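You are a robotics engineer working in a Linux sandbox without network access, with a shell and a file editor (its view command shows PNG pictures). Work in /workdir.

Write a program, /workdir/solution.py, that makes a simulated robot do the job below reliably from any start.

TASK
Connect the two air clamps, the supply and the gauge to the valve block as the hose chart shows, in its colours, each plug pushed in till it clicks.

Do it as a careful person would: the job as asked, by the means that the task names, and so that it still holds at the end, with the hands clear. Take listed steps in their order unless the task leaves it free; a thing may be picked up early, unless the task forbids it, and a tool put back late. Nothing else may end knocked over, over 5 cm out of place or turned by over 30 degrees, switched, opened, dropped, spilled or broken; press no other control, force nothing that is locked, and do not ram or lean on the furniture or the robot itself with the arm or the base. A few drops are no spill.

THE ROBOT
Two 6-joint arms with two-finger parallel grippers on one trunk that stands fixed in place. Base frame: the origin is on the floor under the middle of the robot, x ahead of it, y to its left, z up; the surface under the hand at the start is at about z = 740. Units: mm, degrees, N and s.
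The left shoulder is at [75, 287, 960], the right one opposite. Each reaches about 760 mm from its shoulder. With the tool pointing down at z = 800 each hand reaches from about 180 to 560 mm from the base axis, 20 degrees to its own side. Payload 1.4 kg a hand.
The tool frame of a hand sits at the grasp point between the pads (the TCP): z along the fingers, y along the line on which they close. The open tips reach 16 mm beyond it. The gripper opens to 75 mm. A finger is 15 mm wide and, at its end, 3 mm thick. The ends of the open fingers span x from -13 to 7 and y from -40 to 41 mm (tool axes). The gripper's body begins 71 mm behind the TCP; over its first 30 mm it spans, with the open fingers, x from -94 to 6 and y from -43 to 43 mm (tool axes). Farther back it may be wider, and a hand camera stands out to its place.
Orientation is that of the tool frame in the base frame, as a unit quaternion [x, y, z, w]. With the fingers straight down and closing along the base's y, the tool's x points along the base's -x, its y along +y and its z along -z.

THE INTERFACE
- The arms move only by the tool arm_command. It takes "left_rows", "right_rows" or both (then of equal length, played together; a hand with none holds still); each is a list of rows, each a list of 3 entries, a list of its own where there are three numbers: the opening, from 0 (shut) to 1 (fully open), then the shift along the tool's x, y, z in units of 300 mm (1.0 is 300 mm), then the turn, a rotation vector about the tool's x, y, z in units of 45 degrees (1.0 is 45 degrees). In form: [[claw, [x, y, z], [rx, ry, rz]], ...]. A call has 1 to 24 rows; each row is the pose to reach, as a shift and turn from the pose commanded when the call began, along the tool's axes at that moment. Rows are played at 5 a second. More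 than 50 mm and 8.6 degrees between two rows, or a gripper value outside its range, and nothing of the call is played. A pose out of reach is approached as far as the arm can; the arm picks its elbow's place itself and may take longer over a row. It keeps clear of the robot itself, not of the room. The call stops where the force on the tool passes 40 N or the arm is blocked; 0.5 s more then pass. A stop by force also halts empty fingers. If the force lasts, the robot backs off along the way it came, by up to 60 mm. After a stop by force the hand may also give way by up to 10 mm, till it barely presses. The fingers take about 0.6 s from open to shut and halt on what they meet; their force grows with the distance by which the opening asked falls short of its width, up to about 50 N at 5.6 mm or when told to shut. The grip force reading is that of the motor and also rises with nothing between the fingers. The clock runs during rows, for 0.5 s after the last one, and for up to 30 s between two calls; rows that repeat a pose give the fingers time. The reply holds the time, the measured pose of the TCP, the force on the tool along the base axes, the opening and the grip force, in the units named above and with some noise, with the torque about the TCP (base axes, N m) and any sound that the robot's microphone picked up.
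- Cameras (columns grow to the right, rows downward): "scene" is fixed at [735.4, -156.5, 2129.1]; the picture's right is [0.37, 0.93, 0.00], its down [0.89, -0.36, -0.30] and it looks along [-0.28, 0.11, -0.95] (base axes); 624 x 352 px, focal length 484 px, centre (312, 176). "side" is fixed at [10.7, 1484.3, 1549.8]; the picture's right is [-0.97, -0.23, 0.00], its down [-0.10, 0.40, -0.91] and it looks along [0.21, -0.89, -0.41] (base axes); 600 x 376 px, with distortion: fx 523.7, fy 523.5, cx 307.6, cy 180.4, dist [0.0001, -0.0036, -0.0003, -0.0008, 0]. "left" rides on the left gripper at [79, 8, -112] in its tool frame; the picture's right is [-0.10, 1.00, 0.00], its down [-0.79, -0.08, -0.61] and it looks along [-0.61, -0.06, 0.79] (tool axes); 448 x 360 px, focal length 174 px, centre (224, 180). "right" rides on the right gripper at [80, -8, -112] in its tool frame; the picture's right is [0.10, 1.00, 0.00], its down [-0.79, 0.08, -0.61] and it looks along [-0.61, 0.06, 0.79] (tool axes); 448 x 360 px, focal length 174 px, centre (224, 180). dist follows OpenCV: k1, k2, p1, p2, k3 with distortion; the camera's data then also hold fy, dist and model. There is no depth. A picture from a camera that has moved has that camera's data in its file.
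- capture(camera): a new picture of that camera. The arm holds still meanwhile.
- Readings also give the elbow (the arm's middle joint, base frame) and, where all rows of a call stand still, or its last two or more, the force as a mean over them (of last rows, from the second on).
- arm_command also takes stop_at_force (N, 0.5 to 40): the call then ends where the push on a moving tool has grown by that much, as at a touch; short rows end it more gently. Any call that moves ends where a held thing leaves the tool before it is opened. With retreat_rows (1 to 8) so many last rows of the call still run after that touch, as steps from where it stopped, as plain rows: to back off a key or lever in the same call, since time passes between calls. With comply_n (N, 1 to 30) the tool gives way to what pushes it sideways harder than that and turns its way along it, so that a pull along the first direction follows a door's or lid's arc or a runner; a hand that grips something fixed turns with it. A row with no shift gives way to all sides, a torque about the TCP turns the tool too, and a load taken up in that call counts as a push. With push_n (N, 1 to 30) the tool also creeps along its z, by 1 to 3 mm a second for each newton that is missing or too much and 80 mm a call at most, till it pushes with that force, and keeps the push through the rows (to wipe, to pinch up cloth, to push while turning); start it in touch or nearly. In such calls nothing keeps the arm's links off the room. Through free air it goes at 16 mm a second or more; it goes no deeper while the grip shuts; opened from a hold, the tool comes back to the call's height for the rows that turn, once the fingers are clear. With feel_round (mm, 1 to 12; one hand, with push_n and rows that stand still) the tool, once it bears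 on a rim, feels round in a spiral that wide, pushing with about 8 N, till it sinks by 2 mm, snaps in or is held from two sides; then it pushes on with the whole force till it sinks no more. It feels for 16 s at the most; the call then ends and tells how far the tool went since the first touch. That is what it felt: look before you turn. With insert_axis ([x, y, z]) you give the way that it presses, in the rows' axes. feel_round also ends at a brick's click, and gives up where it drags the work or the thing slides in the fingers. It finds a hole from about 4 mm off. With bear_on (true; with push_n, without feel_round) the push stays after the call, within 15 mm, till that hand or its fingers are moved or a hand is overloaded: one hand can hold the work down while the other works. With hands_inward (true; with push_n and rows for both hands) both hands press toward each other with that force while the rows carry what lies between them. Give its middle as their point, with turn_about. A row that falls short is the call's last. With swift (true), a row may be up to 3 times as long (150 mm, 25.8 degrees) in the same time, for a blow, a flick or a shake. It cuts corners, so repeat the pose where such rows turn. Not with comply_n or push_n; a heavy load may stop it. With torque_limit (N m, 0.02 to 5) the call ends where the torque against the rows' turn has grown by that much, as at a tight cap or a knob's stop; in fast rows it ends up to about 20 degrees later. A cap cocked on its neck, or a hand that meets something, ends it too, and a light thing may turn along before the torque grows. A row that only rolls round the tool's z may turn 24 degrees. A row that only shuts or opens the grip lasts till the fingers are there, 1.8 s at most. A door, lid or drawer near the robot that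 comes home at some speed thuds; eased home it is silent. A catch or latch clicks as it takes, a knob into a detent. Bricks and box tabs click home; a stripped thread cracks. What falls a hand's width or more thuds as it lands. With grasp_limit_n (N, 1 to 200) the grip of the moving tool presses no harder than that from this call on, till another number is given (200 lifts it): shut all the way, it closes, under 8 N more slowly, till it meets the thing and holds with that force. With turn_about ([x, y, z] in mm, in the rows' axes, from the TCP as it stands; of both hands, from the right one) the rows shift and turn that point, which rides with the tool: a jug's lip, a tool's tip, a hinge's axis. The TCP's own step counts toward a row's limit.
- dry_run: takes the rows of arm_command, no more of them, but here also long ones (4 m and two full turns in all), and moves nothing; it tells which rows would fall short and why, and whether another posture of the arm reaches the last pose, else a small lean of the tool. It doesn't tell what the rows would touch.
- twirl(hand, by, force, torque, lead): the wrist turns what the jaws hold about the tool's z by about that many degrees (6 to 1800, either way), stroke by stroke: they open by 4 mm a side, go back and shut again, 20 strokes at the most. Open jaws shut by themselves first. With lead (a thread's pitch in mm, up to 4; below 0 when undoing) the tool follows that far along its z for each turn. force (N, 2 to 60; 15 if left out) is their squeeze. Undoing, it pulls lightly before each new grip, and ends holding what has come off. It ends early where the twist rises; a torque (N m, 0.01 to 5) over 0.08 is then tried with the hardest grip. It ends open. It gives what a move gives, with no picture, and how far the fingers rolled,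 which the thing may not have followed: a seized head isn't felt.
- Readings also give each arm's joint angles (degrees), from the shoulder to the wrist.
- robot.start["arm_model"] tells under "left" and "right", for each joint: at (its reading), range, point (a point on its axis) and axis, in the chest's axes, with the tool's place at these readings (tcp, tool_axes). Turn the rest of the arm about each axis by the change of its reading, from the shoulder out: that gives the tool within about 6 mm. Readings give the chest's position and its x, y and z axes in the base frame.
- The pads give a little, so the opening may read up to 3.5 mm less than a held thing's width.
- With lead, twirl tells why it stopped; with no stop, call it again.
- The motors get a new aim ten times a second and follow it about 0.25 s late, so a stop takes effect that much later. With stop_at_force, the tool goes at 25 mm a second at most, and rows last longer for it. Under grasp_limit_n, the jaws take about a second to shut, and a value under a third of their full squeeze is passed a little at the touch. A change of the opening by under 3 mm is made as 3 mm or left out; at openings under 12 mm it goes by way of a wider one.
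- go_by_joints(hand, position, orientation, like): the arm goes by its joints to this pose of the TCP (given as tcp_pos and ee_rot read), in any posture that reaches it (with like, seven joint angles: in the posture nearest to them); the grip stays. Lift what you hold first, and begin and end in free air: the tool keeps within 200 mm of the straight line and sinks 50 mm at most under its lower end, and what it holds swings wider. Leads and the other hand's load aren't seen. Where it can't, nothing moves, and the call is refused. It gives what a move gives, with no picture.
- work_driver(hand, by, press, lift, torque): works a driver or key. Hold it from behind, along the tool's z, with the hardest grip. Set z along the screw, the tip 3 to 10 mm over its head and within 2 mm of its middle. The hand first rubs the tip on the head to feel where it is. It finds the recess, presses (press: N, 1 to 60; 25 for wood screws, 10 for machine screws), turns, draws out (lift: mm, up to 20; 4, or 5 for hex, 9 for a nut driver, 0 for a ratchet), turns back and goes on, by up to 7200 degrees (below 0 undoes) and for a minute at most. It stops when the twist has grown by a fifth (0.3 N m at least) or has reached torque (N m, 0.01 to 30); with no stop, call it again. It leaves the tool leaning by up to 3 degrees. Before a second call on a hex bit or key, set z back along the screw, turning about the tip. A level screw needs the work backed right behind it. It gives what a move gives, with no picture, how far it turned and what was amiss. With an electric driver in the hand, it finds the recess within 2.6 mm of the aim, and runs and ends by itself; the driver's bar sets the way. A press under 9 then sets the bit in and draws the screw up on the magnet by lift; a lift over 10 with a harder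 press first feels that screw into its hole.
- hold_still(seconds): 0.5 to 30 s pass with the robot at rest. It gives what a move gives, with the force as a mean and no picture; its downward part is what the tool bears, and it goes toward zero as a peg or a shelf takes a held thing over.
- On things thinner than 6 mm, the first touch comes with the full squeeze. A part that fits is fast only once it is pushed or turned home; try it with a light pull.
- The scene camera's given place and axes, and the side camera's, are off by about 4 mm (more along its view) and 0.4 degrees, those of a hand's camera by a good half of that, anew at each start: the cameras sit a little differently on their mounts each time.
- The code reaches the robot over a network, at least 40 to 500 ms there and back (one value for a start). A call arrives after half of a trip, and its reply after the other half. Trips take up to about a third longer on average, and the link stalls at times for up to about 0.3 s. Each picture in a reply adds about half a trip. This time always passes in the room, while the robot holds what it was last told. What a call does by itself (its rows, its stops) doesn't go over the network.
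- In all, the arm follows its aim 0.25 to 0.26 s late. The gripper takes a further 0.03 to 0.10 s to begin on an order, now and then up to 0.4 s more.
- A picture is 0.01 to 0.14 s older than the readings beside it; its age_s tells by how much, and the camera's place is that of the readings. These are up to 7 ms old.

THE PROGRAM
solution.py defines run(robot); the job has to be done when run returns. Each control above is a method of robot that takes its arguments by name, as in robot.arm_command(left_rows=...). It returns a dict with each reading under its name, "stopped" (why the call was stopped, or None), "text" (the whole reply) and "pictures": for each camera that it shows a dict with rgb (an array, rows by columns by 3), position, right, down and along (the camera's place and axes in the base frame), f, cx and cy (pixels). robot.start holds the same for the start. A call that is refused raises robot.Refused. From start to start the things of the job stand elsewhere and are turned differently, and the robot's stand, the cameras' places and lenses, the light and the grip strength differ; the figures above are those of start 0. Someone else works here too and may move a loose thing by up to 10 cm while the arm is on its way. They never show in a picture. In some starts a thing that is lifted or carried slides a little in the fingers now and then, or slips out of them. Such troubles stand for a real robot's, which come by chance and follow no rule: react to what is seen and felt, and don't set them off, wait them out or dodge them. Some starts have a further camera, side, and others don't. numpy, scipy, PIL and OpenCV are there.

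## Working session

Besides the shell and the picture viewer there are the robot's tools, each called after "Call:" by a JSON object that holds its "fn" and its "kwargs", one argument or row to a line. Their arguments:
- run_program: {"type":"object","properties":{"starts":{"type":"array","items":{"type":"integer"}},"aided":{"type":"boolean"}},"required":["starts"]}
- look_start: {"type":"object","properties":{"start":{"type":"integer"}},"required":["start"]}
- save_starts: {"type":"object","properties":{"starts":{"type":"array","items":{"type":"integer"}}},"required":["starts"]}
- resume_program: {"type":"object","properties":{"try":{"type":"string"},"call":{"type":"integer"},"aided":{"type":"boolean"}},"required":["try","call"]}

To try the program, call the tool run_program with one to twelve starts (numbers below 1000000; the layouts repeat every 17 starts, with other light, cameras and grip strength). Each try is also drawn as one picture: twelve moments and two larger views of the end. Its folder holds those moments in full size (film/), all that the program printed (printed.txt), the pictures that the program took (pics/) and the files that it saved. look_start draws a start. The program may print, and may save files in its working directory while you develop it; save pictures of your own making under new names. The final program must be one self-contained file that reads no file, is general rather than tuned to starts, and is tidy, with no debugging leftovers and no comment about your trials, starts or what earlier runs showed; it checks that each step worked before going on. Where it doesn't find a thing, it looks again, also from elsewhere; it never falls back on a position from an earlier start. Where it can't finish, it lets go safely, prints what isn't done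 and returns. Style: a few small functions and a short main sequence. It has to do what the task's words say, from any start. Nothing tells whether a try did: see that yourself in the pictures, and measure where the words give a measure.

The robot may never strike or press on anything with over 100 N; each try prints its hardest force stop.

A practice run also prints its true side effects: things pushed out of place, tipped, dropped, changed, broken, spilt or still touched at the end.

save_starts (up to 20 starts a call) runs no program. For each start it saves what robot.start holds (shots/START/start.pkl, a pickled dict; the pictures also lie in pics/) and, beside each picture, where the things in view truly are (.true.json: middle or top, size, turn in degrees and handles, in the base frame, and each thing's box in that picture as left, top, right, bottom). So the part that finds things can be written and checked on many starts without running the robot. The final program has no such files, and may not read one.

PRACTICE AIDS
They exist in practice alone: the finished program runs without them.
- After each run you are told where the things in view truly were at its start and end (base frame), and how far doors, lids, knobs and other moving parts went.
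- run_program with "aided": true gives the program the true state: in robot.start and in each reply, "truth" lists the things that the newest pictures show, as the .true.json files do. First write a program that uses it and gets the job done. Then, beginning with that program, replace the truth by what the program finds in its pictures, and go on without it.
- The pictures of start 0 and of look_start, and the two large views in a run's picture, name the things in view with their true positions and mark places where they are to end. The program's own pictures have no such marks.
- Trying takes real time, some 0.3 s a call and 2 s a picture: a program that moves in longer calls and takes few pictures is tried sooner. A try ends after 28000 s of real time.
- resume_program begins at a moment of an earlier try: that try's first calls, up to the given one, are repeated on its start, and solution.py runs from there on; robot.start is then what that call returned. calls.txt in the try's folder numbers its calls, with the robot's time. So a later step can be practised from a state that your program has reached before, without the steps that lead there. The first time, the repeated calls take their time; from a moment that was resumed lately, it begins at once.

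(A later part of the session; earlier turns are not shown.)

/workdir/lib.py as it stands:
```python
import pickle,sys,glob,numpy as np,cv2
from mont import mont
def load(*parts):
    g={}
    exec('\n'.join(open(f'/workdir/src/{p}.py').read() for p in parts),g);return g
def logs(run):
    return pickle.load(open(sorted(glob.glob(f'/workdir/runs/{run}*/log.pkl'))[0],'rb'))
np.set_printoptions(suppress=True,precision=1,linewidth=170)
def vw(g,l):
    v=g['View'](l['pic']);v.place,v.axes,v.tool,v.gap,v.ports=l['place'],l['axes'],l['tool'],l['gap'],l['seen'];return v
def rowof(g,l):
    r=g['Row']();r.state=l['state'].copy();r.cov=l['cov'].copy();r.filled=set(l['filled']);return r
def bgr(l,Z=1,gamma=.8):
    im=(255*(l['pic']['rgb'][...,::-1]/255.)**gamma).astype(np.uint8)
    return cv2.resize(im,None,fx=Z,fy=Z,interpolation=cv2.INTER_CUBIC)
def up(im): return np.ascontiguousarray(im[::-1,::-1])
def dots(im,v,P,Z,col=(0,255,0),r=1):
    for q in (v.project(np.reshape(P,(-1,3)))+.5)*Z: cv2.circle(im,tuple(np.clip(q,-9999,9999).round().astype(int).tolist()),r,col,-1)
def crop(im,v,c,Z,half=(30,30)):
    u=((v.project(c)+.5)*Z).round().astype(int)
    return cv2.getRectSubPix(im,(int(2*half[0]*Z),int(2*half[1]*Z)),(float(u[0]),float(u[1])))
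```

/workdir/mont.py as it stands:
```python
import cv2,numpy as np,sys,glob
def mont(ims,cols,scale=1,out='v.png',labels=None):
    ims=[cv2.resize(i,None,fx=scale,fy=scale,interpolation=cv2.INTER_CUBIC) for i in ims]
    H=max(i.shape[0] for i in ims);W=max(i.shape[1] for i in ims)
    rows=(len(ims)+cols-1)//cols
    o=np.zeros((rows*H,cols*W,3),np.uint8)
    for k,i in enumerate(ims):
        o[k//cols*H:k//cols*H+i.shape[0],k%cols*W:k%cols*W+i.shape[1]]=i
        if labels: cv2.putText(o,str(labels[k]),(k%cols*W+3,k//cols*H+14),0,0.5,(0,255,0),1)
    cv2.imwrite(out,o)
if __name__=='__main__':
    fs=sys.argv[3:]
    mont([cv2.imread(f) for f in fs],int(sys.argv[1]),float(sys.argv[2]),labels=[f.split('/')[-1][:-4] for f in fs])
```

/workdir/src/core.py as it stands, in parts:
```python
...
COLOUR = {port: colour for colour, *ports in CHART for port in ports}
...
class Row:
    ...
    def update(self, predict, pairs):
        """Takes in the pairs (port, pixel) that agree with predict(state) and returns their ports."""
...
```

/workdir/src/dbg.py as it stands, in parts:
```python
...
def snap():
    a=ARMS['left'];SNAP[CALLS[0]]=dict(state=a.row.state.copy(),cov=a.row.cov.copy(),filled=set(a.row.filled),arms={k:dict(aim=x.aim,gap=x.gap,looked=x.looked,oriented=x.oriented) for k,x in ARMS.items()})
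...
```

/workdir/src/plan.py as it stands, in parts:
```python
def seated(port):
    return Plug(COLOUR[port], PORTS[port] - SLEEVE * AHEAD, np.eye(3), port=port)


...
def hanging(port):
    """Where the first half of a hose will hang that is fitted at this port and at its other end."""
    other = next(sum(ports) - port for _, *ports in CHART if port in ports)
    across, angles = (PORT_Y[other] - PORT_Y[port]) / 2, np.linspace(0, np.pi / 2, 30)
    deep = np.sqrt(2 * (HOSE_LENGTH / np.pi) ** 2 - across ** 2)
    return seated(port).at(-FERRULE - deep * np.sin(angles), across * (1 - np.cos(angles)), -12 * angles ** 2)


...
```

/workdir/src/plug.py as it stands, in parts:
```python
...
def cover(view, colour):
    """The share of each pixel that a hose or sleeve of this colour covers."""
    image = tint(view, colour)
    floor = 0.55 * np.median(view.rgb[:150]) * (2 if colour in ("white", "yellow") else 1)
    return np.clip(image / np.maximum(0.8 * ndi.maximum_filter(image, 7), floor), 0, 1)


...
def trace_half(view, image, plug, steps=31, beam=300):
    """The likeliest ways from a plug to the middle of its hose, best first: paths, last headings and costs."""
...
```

View /workdir/v.png

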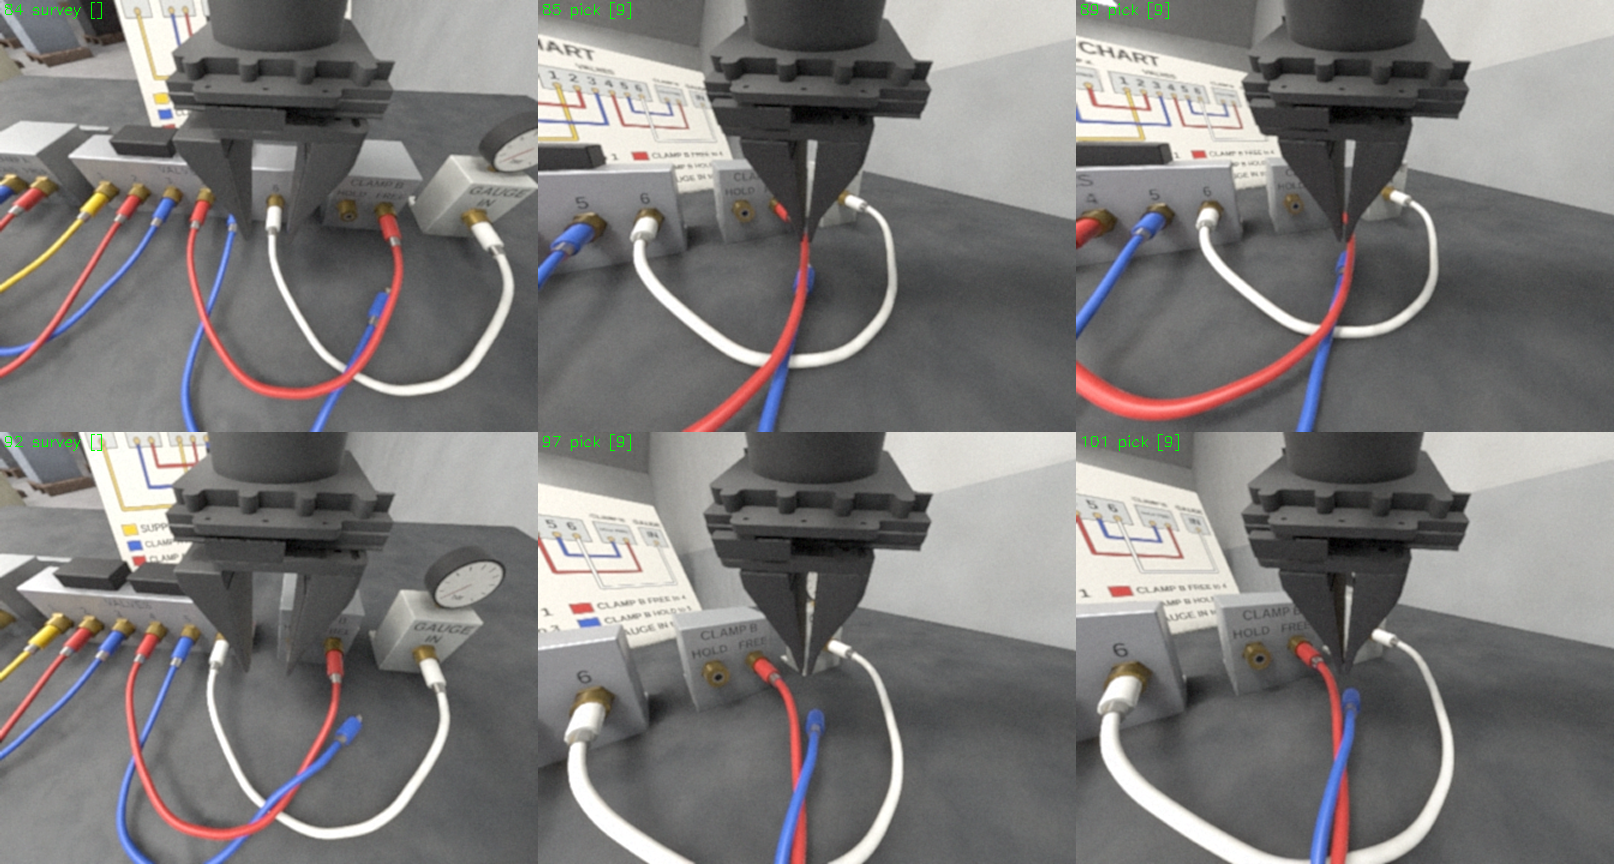

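```bash
cd /workdir && ls runs | tail -15 && for r in 044 045 046 047 048 049; do echo == $r; grep -E "CONNECT|SHIFT" runs/${r}*/printed.txt | cut -c1-70; done; python3 - <<'E'
import json,glob,numpy as np
for s in range(17):
    T={}
    for f in glob.glob(f'/workdir/shots/{s}/**/*.true.json',recursive=True):
        d=json.load(open(f))
        for t in (d if isinstance(d,list) else d.get('things',d)):
            if isinstance(t,dict): T[(t['name'],tuple(np.round(t.get('centre',t.get('middle',[0,0,0])))))]=t
    if s==0: print({k[0] for k in T})
E
```

```text
035_start1
036_start1
037_start1
038_start1
039_start1
040_start1
041_start1
042_start0
043_start0
044_start0
045_start2
046_start2
047_start2
048_start1
049_start1
== 044
[17] CONNECT red [-118  120] y4 d1 s0.93 -> 2 tilt 30
[41] CONNECT red [-109   28] y-36 d1 s0.69 -> 4 tilt 30
[65] CONNECT blue [-76 251] y-4 d1 s0.85 -> 1 tilt 30
[97] CONNECT yellow [-139  399] y51 d2 s0.89 -> 0 tilt 30
[126] SHIFT red [-35  -5] y-9 d1 s0.83 (5,)
[144] CONNECT blue [-41 141] y-17 d0 s0.84 -> 5 tilt 30
[169] SHIFT yellow [-26 294] y41 d27 s0.55 (3,)
[188] SHIFT yellow [-21 281] y23 d29 s0.62 (3,)
[207] SHIFT yellow [-24 270] y15 d29 s0.45 (3,)
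[232] SHIFT yellow [-26 259] y3 d30 s0.43 (3,)
[249] SHIFT yellow [-24 259] y6 d29 s0.34 (3,)
[274] CONNECT white [ -78 -320] y-12 d2 s0.90 -> 11 tilt 30
[298] CONNECT blue [ -89 -155] y11 d1 s0.92 -> 9 tilt 30
[326] CONNECT red [-58 -85] y1 d2 s0.91 -> 10 tilt 30
[350] CONNECT red [-67 -21] y42 d3 s0.81 -> 6 tilt 30
[375] SHIFT blue [-52 -43] y31 d5 s0.79 (7,)
[394] SHIFT blue [-52 -43] y28 d6 s0.80 (7,)
[412] CONNECT blue [-74 -54] y29 d7 s0.82 -> 7 tilt 23
[469] CONNECT blue [-86 -58] y30 d7 s0.87 -> 7 tilt 23
[494] SHIFT white [ -48 -226] y4 d15 s0.75 (8,)
[511] SHIFT white [ -49 -222] y1 d23 s0.54 (8,)
[530] SHIFT white [ -49 -222] y-1 d25 s0.65 (8,)
[549] SHIFT red [ -32 -220] y-15 d18 s0.75 (10,)
[566] CONNECT yellow [-16 248] y6 d24 s0.37 -> 3 tilt 15
[587] SHIFT yellow [-18 252] y4 d34 s0.38 (3,)
[612] SHIFT yellow [-19 259] y9 d32 s0.40 (3,)
[635] SHIFT yellow [-17 257] y7 d31 s0.45 (3,)
[658] SHIFT yellow [-16 255] y5 d31 s0.41 (3,)
[676] CONNECT yellow [-47 231] y-21 d23 s0.62 -> 3 tilt 16
== 045
[17] CONNECT blue [-106  251] y-22 d3 s0.93 -> 1 tilt 30
[37] CONNECT red [-127   13] y6 d1 s0.95 -> 2 tilt 30
[65] CONNECT red [-131  -56] y-67 d3 s0.80 -> 4 tilt 30
[89] CONNECT blue [-122  129] y-20 d2 s0.95 -> 5 tilt 30
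[109] CONNECT blue [-81  17] y-38 d9 s0.65 -> 5 tilt 21
[129] CONNECT blue [-88   2] y-47 d9 s0.83 -> 5 tilt 21
[185] CONNECT yellow [-146  356] y71 d5 s0.84 -> 0 tilt 25
[217] SHIFT yellow [ -9 307] y48 d3 s0.72 (3,)
[235] CONNECT blue [-66 277] y43 d2 s0.85 -> 1 tilt 30
[255] CONNECT blue [-63 269] y40 d2 s0.86 -> 1 tilt 30
[280] SHIFT yellow [-10 209] y-8 d19 s0.54 (3,)
[297] SHIFT yellow [-10 208] y-7 d18 s0.53 (3,)
[324] CONNECT red [-39 -28] y0 d2 s0.83 -> 6 tilt 30
[344] CONNECT red [-83 -17] y9 d2 s0.88 -> 6 tilt 30
[368] CONNECT blue [-140 -159] y30 d1 s0.93 -> 7 tilt 30
[388] CONNECT blue [ -83 -224] y-17 d1 s0.90 -> 9 tilt 30
[420] CONNECT red [ -44 -128] y-11 d1 s0.89 -> 10 tilt 30
[444] CONNECT blue [-66 -54] y36 d5 s0.81 -> 7 tilt 25
[464] CONNECT white [ -72 -318] y14 d1 s0.83 -> 8 tilt 30
[488] CONNECT white [ -95 -300] y-40 d1 s0.86 -> 11 tilt 30
== 046
[21] CONNECT blue [-139  161] y-21 d0 s0.92 -> 5 tilt 22
== 047
[17] CONNECT blue [-139  161] y-21 d1 s0.89 -> 5 tilt 30
[43] CONNECT blue [-85 259] y48 d4 s0.90 -> 1 tilt 30
[75] CONNECT red [-128   14] y6 d2 s0.90 -> 2 tilt 30
[104] CONNECT red [-121  -52] y-51 d3 s0.71 -> 4 tilt 30
[130] CONNECT yellow [-63 332] y70 d3 s0.86 -> 3 tilt 30
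[167] CONNECT yellow [-157  318] y71 d3 s0.81 -> 0 tilt 30
[212] CONNECT blue [-142 -159] y14 d14 s0.81 -> 7 tilt 30
[234] SHIFT blue [-140 -163] y25 d6 s0.93 ((7, 9),)
[254] CONNECT red [-38 -31] y0 d-1 s0.91 -> 6 tilt 30
[298] CONNECT blue [-140 -163] y25 d7 s0.82 -> 7 tilt 30
[320] SHIFT blue [-140 -164] y20 d9 s0.91 ((7, 9),)
[345] CONNECT blue [-139 -164] y30 d1 s0.91 -> 7 tilt 22
[367] SHIFT blue [-138 -162] y28 d3 s0.84 ((7, 9),)
[391] CONNECT blue [-141 -164] y19 d11 s0.88 -> 7 tilt 22
[413] SHIFT blue [-141 -162] y23 d8 s0.90 ((7, 9),)
[435] SHIFT blue [-140 -163] y25 d6 s0.95 ((7, 9),)
[459] CONNECT blue [-142 -163] y19 d11 s0.89 -> 7 tilt 22
[509] SHIFT blue [-140 -163] y26 d6 s0.96 ((7, 9),)
[539] CONNECT blue [-142 -163] y13 d15 s0.92 -> 7 tilt 22
[558] CONNECT blue [-151 -142] y29 d13 s0.91 -> 7 tilt 22
== 048
[27] CONNECT yellow [-124  203] y7 d-1 s0.97 -> 3 tilt 30
[51] CONNECT yellow [-126  297] y53 d1 s0.87 -> 0 tilt 30
[75] CONNECT blue [-45 173] y-3 d-1 s0.84 -> 1 tilt 30
[99] CONNECT blue [-49  75] y-17 d-0 s0.70 -> 5 tilt 30
[123] CONNECT red [-99  77] y-6 d6 s0.90 -> 2 tilt 30
[156] CONNECT red [-92  -3] y-39 d-2 s0.86 -> 4 tilt 30
[187] CONNECT blue [ -57 -149] y-12 d0 s0.83 -> 7 tilt 30
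[215] CONNECT blue [ -64 -226] y-26 d3 s0.85 -> 9 tilt 30
[243] CONNECT white [ -60 -196] y-10 d1 s0.82 -> 8 tilt 30
[258] CONNECT red [-120  -41] y-23 d-0 s0.89 -> 10 tilt 30
[286] CONNECT red [-93 -55] y44 d3 s0.62 -> 6 tilt 30
[306] CONNECT red [-78 -64] y40 d1 s0.84 -> 6 tilt 30
[384] CONNECT red [-55 -44] y39 d3 s0.76 -> 6 tilt 30
[398] CONNECT red [-54 -44] y38 d2 s0.81 -> 6 tilt 30
[414] SHIFT red [-54 -43] y38 d0 s0.82 ((6, 10),)
[432] CONNECT red [-93 -28] y49 d7 s0.49 -> 6 tilt 30
== 049
[27] CONNECT yellow [-125  204] y7 d-1 s0.97 -> 3 tilt 30
[54] CONNECT yellow [-125  297] y53 d1 s0.91 -> 0 tilt 30
[81] CONNECT blue [-50  77] y-3 d-0 s0.78 -> 5 tilt 30
[108] CONNECT blue [-40 174] y18 d-0 s0.89 -> 1 tilt 30
[139] SHIFT red [-108   16] y7 d-0 s0.91 ((2, 4),)
[160] CONNECT red [-121  136] y25 d2 s0.77 -> 2 tilt 30
[192] CONNECT red [-75  -2] y-34 d1 s0.80 -> 4 tilt 30
[239] SHIFT blue [ -57 -149] y-12 d0 s0.82 ((8, 11),)
[260] CONNECT white [ -60 -199] y-9 d0 s0.91 -> 8 tilt 30
[291] CONNECT white [ -78 -290] y-33 d1 s0.89 -> 11 tilt 30
[332] SHIFT blue [ -58 -224] y-2 d3 s0.87 ((10, 6),)
[353] CONNECT red [-118  -39] y-6 d1 s0.87 -> 10 tilt 30
[395] CONNECT red [-123  -63] y49 d4 s0.87 -> 6 tilt 30
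[426] CONNECT blue [-76 -86] y5 d1 s0.80 -> 7 tilt 30
[457] CONNECT blue [ -90 -226] y-32 d12 s0.61 -> 9 tilt 30
[478] SHIFT blue [ -83 -227] y-30 d1 s0.67 ((9, 7),)
[501] SHIFT blue [-178 -152] y147 d-14 s0.33 ((9, 7),)
[516] CONNECT blue [ -73 -258] y-41 d19 s0.88 -> 9 tilt 30
[535] CONNECT blue [ -62 -250] y-40 d11 s0.58 -> 9 tilt 30
{'red hose plug', 'blue clamp hose', 'blue hose plug', 'yellow clamp hose', 'red clamp hose', 'yellow hose plug', 'white clamp hose'}
```

```bash
cd /workdir; cat t13.py; cat sm.py
```

```text
from lib import *
g=load('core','plug','plan');globals().update({k:g[k] for k in g if not k.startswith('__')})
L=logs(sys.argv[1])
for k in map(int,sys.argv[2:]):
    V=[vw(g,l) for l in L[k:k+3]];fill=set(L[k+2]['filled']);sg=1 if L[k]['side']=='left' else -1
    sc=Scene(V,fill,[]);print('--',k,sorted(fill))
    for p in sorted(sc.plugs,key=lambda p:-p.centre[1]):
        if sg*p.centre[1]>-100:
            h={} if p.port is None or sg*PORT_Y[p.port]<0 else sc.harms(p)
            print(f'  {p.colour:6}{p.centre[:2].round().astype(int)} y{p.yaw:.0f} d{p.dip:.0f} ->{p.port} e{sc.effort(p):.2f}','' if not h else f'c{sc.cost(p):.2f}',' '.join(f'{o.colour[0]}{o.centre[1]:.0f}:{v:.1f}>{sc.free_spots(o,(p.port,p.mate.port))[0].centre[:2].round().astype(int)}' for o,v in h.items() if v>.3),'out',sc.way_out(p)[:2].round())
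import sys,re,glob
f=glob.glob(f'runs/{sys.argv[1]}*/printed.txt')[0];out=''
for l in open(f):
    l=l.rstrip();m=re.match(r'\[(\d+)\]\s*(.*)',l)
    if not m:
        if l.startswith(('FILLED','Not done','Traceback','Stopped')) or 'Error' in l: out+='\n'+l
        continue
    n,t=m.groups();t=re.sub(r'\[\s+','[',re.sub(r'\s+',' ',t)).replace('np.float64','')
    if t.startswith('SURVEY'): w=t.split();out+=f'\n[{n}] {w[1][0].upper()} p{w[3]} {w[-1]} '
    elif t.startswith(('CONNECT','SHIFT')): out+=t.replace('CONNECT','C').replace('SHIFT','S')+' '
    elif t.startswith('aside'): out+='a(%s,%s) '%tuple(str(round(float(x))) for x in re.findall(r'-?\d+(?:\.\d)?',t)[:2])
    elif t.startswith('lane'): out+='LANE(%s,%s) '%tuple(str(round(float(x))) for x in re.findall(r'-?\d+(?:\.\d)?',t)[:2])
    elif t.startswith('again None'): out+='LOST '
    elif t.startswith('pick'):
        a=re.match(r'pick \((-?\d+), \(?(-?\d+)',t);out+=f"pick{a.group(1) if a.group(1)!='0' else ''}{'+' if 'True' in t else 'FAIL'} "
    elif t.startswith('held'): out+='h0 ' if 'None' in t else 'h%.0f '%float(re.findall(r'-?\d+\.\d',t)[4]) if 0 else ('hNone ' if 'None' in t else 'h ')
    elif t.startswith('touch'): out+='t(%s,%s,%s) '%tuple(re.findall(r'-?\d+\.\d',t)[:3])
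    elif t.startswith('push'): out+='%sN:%s '%(t.split()[1],re.findall(r'-?\d+\.\d',t)[0])
    elif t.startswith('insert'): out+='OK' if 'True' in t else 'NO'
    elif t.startswith('!'):
        for k,v in (('snap','*'),('pop','POP '),('thud','THUD '),('passed its limit','F40 '),('out of reach','OOR '),('left the','SLIP '),('leave','SLIP ')):
            if k in t: out+=v
print(out)
```

```bash
cd /workdir && python3 - <<'E'
import json,glob,numpy as np
for s in range(17):
    T={}
    for f in glob.glob(f'/workdir/shots/{s}/**/*.true.json',recursive=True):
        d=json.load(open(f))
        for t in (d if isinstance(d,list) else d.get('things',d)):
            if isinstance(t,dict) and 'plug' in t['name']: T[(t['name'][0],tuple(np.round(t.get('centre',t.get('middle',[0,0,0])))))]=t
    print(s,' '.join(f"{k[0]}({k[1][0]:.0f},{k[1][1]:.0f},{T[k]['yaw']+90:.0f})" for k in sorted(T,key=lambda k:-k[1][1])))
E
ls shots/4 shots/4/pics; python3 - <<'E'
import cv2,glob,numpy as np
from mont import mont
ims=[cv2.imread(sorted(glob.glob(f'/workdir/shots/{s}/pics/*scene.png'))[0])[20:330,150:520] for s in range(17)]
mont(ims,5,labels=[str(s) for s in range(17)])
E
```

```text
0 y(349,355,33) y(382,288,41) b(411,202,-4) b(410,111,-2) r(369,70,4) r(376,-23,4) b(339,-40,40) r(452,-49,-7) r(447,-144,-7) b(399,-206,7)
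1 y(354,349,7) y(365,254,7) b(442,223,-3) r(369,163,9) b(437,127,-3) r(352,102,11) r(379,66,6) r(368,9,9) b(429,-99,-12) b(421,-179,-5)
2 y(386,410,35) y(439,336,38) b(381,251,-22) b(349,160,-22) r(360,15,7) r(449,-30,1) r(376,-66,10) r(451,-126,1) b(348,-159,30) b(397,-242,30)
3 y(388,452,-7) y(376,357,-7) b(445,298,-14) b(422,205,-14) r(396,152,1) r(427,114,-8) r(412,95,16) r(393,7,-13) b(315,-92,35) b(362,-183,30)
4 y(526,309,-36) y(469,232,-36) b(442,176,-13) b(419,82,-13) r(441,-66,-16) r(473,-107,12) r(419,-169,-21) r(501,-205,9) b(409,-240,-4) b(391,-330,-4)
5 y(372,385,27) y(416,300,27) b(422,161,-20) r(424,113,3) b(376,48,-32) r(435,13,3) r(436,-26,-10) r(415,-120,-11) b(376,-183,-16) b(349,-275,-16)
6 y(510,534,-1) y(508,438,-1) b(491,372,-4) b(484,276,-4) r(456,153,12) r(471,63,-23) r(485,43,4) r(449,-1,-10) b(474,-47,7) b(480,-120,15)
7 y(459,535,29) y(506,452,29) b(428,275,5) r(464,231,13) b(436,179,5) r(483,139,12) r(453,75,10) r(470,-20,10) b(397,-54,32) b(447,-135,32)
8 y(456,303,-16) y(429,210,-16) b(460,65,-7) r(441,18,-11) b(448,-31,-7) r(421,-75,-12) r(382,-125,16) r(409,-217,17) b(397,-271,1) b(398,-367,1)
9 y(422,286,-25) y(381,199,-25) b(367,141,23) b(404,53,23) r(465,7,9) r(437,-53,8) r(481,-88,9) r(442,-150,7) b(485,-197,-32) b(434,-279,-32)
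10 b(446,309,-26) y(375,291,-41) y(340,236,-28) b(410,209,-31) r(449,12,1) r(439,-22,2) r(449,-84,0) r(443,-117,1) b(430,-159,8) b(444,-254,8)
11 y(521,513,-21) y(487,423,-21) b(380,256,-19) r(448,170,16) b(349,165,-19) r(496,122,-3) r(482,83,20) r(460,-24,-27) b(423,-62,0) b(422,-158,0)
12 y(351,360,20) y(384,269,20) b(390,102,6) r(435,60,3) b(399,7,6) r(440,-36,3) r(385,-81,-3) r(394,-103,26) b(357,-227,-6) b(353,-316,-3)
13 b(490,261,-8) y(357,236,9) b(477,166,-8) y(376,144,10) r(419,85,14) r(442,-8,14) r(453,-42,193) r(446,-83,139) b(511,-222,-21) b(488,-293,-11)
14 y(372,415,-24) y(333,327,-24) b(380,253,0) b(380,157,0) r(423,116,6) r(417,37,-17) r(440,19,7) r(395,-32,-7) b(441,-142,2) b(444,-238,2)
15 y(404,523,-8) y(390,428,-8) b(374,345,-38) b(314,270,-38) r(458,216,2) r(362,157,12) r(461,120,2) r(381,58,9) b(366,-62,35) b(422,-140,36)
16 y(489,354,6) y(498,258,6) b(394,117,6) r(497,108,8) r(508,13,7) b(393,9,0) r(446,-70,-20) b(430,-115,3) r(410,-156,-21) b(444,-215,2)
shots/4:
pics
start.pkl

shots/4/pics:
000_left.json
000_left.png
000_left.true.json
000_right.json
000_right.png
000_right.true.json
000_scene.json
000_scene.png
000_scene.true.json
000_side.json
000_side.png
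000_side.true.json
```

View /workdir/v.png

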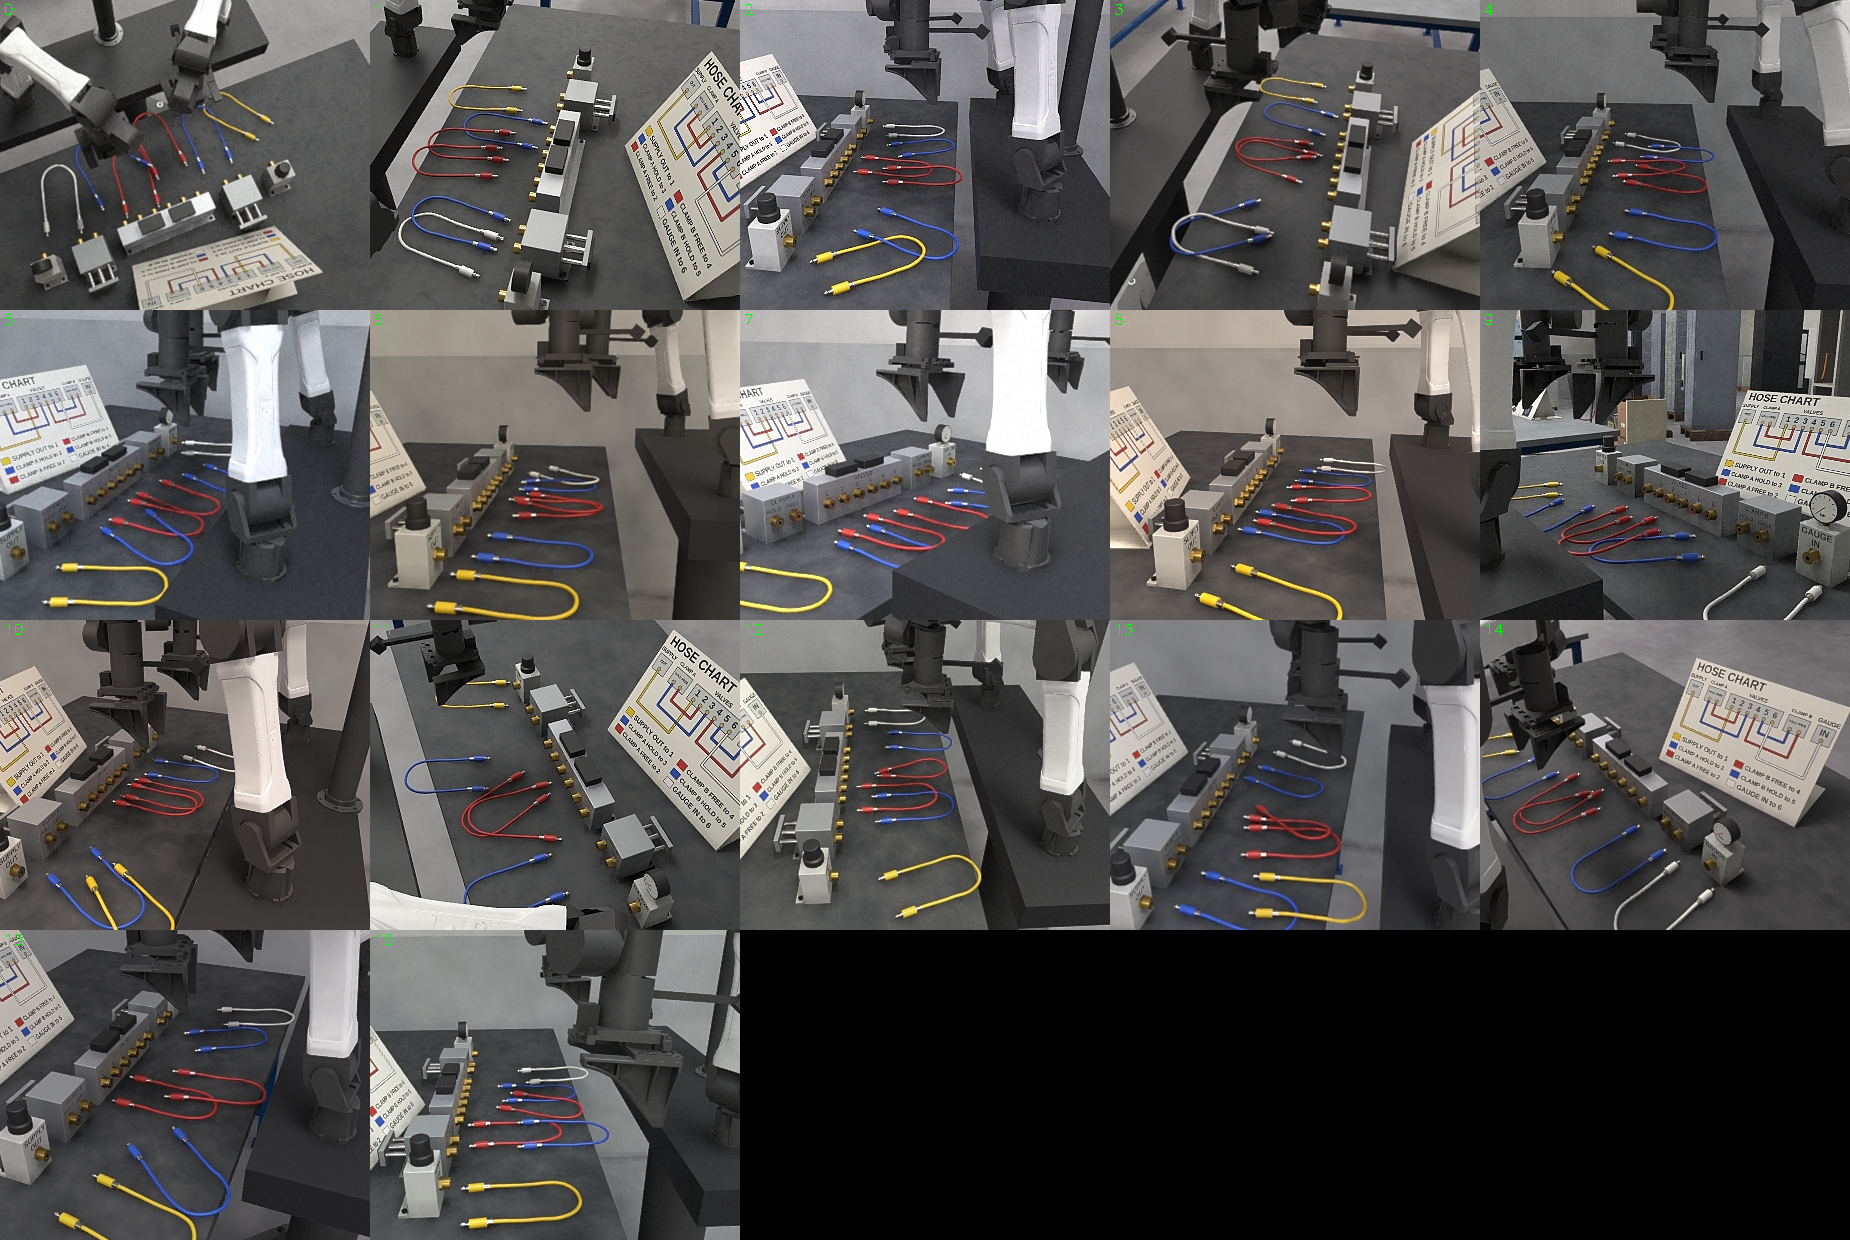

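```bash
cd /workdir && grep -E "wob 11|wob 9|  pick " runs/049*/printed.txt | cut -c1-110 | head -70; python3 -c "
import pickle;S=pickle.load(open('/workdir/runs/049_start1/snap.pkl','rb'));print(sorted(S))"
```

```text
[32]    wob 9 [-1.5  1.0 -1.0] F [ 0.3 -0.3 -0.4]
[33]    wob 11 [-2.6  0.4 -0.2] F [-0.3 -0.4  0.4]
[35]   pick (0, 30.0) True [-140.8  203.0  758.2] [ 0.1  0.7  6.9] w13.5 t54
[59]    wob 9 [ 0.5 -0.2  0.2] F [ 1.2  0.6 -1.3]
[60]    wob 11 [ 0.2 -0.9  1.1] F [-0.6  0.7  1.4]
[62]   pick (0, 30.0) True [-133.8  286.3  759.7] [-0.0  0.0 53.3] w13.5 t105
[86]    wob 9 [-2.5  0.4 -1.7] F [-0.6  0.4 -0.1]
[87]    wob 11 [-3.4  0.5 -0.8] F [-0.2  0.1  1.2]
[89]   pick (0, 30.0) True [-72.1  77.3 757.3] [ 0.2  0.8 -3.1] w13.5 t155
[113]    wob 9 [-0.2 -0.7 -0.3] F [ 0.0 -1.4  0.5]
[114]    wob 11 [-3.0  0.3 -0.1] F [ 0.5 -1.0  0.1]
[116]   pick (0, 30.0) True [-72.5 174.5 758.3] [  0.2   0.6  17.3] w13.5 t206
[146]    wob 9 [-2.2 -1.5  0.7] F [-1.2 -0.3  0.1]
[147]    wob 11 [-3.6 -0.2  0.7] F [ 0.0  0.0 -0.3]
[149]   pick (0, 30.0) True [-127.6   12.4  759.0] [ 0.4  0.4  6.5] w13.5 t263
[165]    wob 9 [-2.0 -0.2 -0.1] F [-0.6 -0.7  0.0]
[166]    wob 11 [-5.5  0.9  0.5] F [-0.4 -0.7  0.6]
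[168]   pick (0, 30.0) True [-127.1   99.2  766.2] [-0.6 -0.3 24.3] w13.5 t295
[197]    wob 9 [ 0.6  1.5  0.7] F [-0.3  0.2  0.0]
[198]    wob 11 [ 0.0  0.7  4.1] F [ 0.7  0.7 -0.1]
[200]   pick (0, 30.0) True [-85.5   5.9 762.1] [  0.1  -0.2 -33.3] w13.5 t357
[246]    wob 9 [-0.8 -0.2  0.4] F [ 0.0  0.5 -0.8]
[247]    wob 11 [-2.0 -0.7  1.0] F [-0.5 -0.4  1.1]
[249]   pick (0, 30.0) True [ -72.8 -146.3  758.8] [ -0.2   0.2 -12.3] w13.5 t451
[265]    wob 9 [-0.7  0.2  0.5] F [-1.2  0.0 -1.1]
[266]    wob 11 [-2.7 -0.5  1.4] F [-2.3 -0.5  1.2]
[268]   pick (0, 30.0) True [ -76.3 -196.4  759.3] [-0.1  0.3 -9.5] w13.3 t483
[296]    wob 9 [-0.2 -0.1 -0.7] F [ 0.1 -0.5  0.5]
[297]    wob 11 [ 0.1  0.7  1.0] F [ 0.2  0.5  0.5]
[299]   pick (0, 30.0) True [ -89.3 -282.3  758.7] [  0.0   0.2 -33.7] w13.5 t544
[339]    wob 9 [ 0.5  1.1 -0.9] F [ 0.7  0.7  0.0]
[340]    wob 11 [-1.1  0.3  0.8] F [ 0.4 -0.9 -0.6]
[342]   pick (0, 30.0) True [ -73.7 -223.1  758.6] [-0.1  0.2 -1.7] w13.5 t624
[358]    wob 9 [ 1.3  3.1  5.1] F [-0.5  0.5  0.7]
[359]    wob 9 [-0.4 -0.1  0.1] F [-1.0 -0.5 -0.9]
[360]    wob 9 [ 2.0  2.7  4.9] F [-1.2 -0.8  0.0]
[361]    wob 11 [ 0.1  2.8  5.7] F [ 0.4  0.9 -0.5]
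[363]   pick (0, 30.0) True [-133.1  -37.4  763.6] [ 0.3 -0.2 -6.2] w13.3 t661
[400]    wob 9 [-0.1 -0.5  0.6] F [-0.2 -0.4  0.0]
[401]    wob 11 [ 0.2 -0.2  2.7] F [-0.9 -0.1  0.0]
[403]   pick (0, 30.0) True [-132.5  -72.6  761.1] [  0.1   0.1  49.1] w13.5 t743
[431]    wob 9 [-1.6 -0.4  1.0] F [ 0.4 -0.8 -0.8]
[432]    wob 11 [-1.1 -0.5  1.5] F [ 0.7  0.8  0.3]
[434]   pick (0, 30.0) True [-90.8 -87.2 759.4] [ 0.0  0.1  5.2] w13.3 t803
[462]    wob 9 [ 5.0  4.1  3.6] F [ 0.3  0.7 -1.2]
[463]    wob 9 [ 6.2  4.7  4.8] F [-1.4  0.1  0.0]
[464]    wob 11 [ 6.0  6.2  7.0] F [ 0.0  1.2  1.7]
[466]    wob 11 [ 7.2  6.1  8.2] F [ 0.5  1.3  2.3]
[467]   pick (0, 30.0) False [ -98.6 -217.5  768.0] [  1.8  -1.4 -32.0] w2.3 t871
[485]    wob 9 [ 3.1  1.4  1.7] F [ 1.2  0.3  0.8]
[486]    wob 9 [ 3.0  1.6  1.7] F [-0.8 -0.1 -0.6]
[487]    wob 11 [ 3.2  2.7  3.8] F [-0.5  0.3  0.7]
[489]   pick (-20, 30.0) True [ -98.4 -190.4  767.2] [  0.7  -0.3 -32.8] w8.6 t905
[506]   pick (0, 30.0) False [-158.8 -165.8  847.7] [ -0.9   1.7 144.3] w1.3 t925
[521]    wob 9 [-0.6 -1.2  0.5] F [-2.2 -0.3  0.3]
[522]    wob 11 [ 1.1 -0.7  4.8] F [-1.0  0.7  2.9]
[524]    wob 11 [ 2.6  1.2  9.0] F [-1.0  0.8  5.3]
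[525]   pick (0, 30.0) False [ -78.3 -247.1  767.0] [  0.8  -1.0 -40.6] w2.9 t962
[540]    wob 9 [-1.2 -3.9  0.6] F [ 0.5 -0.8  0.6]
[541]    wob 9 [-3.1 -5.6 -0.1] F [-1.5 -1.8  0.2]
[542]    wob 11 [-1.3 -3.5  8.2] F [-3.1 -1.5  5.7]
[542]   pick (0, 30.0) False [ -71.9 -249.1  769.9] [ -1.2  -0.5 -39.2] w25.5 t993
[19, 27, 35, 36, 44, 46, 54, 62, 63, 71, 73, 81, 89, 90, 98, 100, 108, 116, 117, 128, 130, 141, 149, 150, 152, 160, 168, 169, 182, 184, 192, 200, 201, 221, 223, 230, 241, 249, 250, 252, 260, 268, 269, 281, 283, 291, 299, 300, 321, 323, 334, 342, 343, 345, 353, 363, 364, 385, 387, 395, 403, 404, 416, 418, 426, 434, 435, 447, 449, 457, 467, 469, 480, 489, 490, 492, 503, 506, 508, 516, 525, 527, 535, 542, 544]
```

```bash
cd /workdir && cp -r src src_v5 && cat > t14.py <<'E'
from lib import *
g=load('core','plug','plan');globals().update({k:g[k] for k in g if not k.startswith('__')})
L=logs(sys.argv[1]);ims=[]
for k in map(int,sys.argv[2:]):
    v=vw(g,L[k]);im=bgr(L[k],2)
    for p in L[k]['filled']:
        dots(im,v,hanging(p),2,(0,255,0))
        dots(im,v,trace_half(v,cover(v,COLOUR[p]),seated(p),beam=100)[0][0],2,(255,0,255))
    ims.append(up(im))
mont(ims,2)
E
python3 t14.py 049 44 45 77 79
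```

```text
(no output)
```

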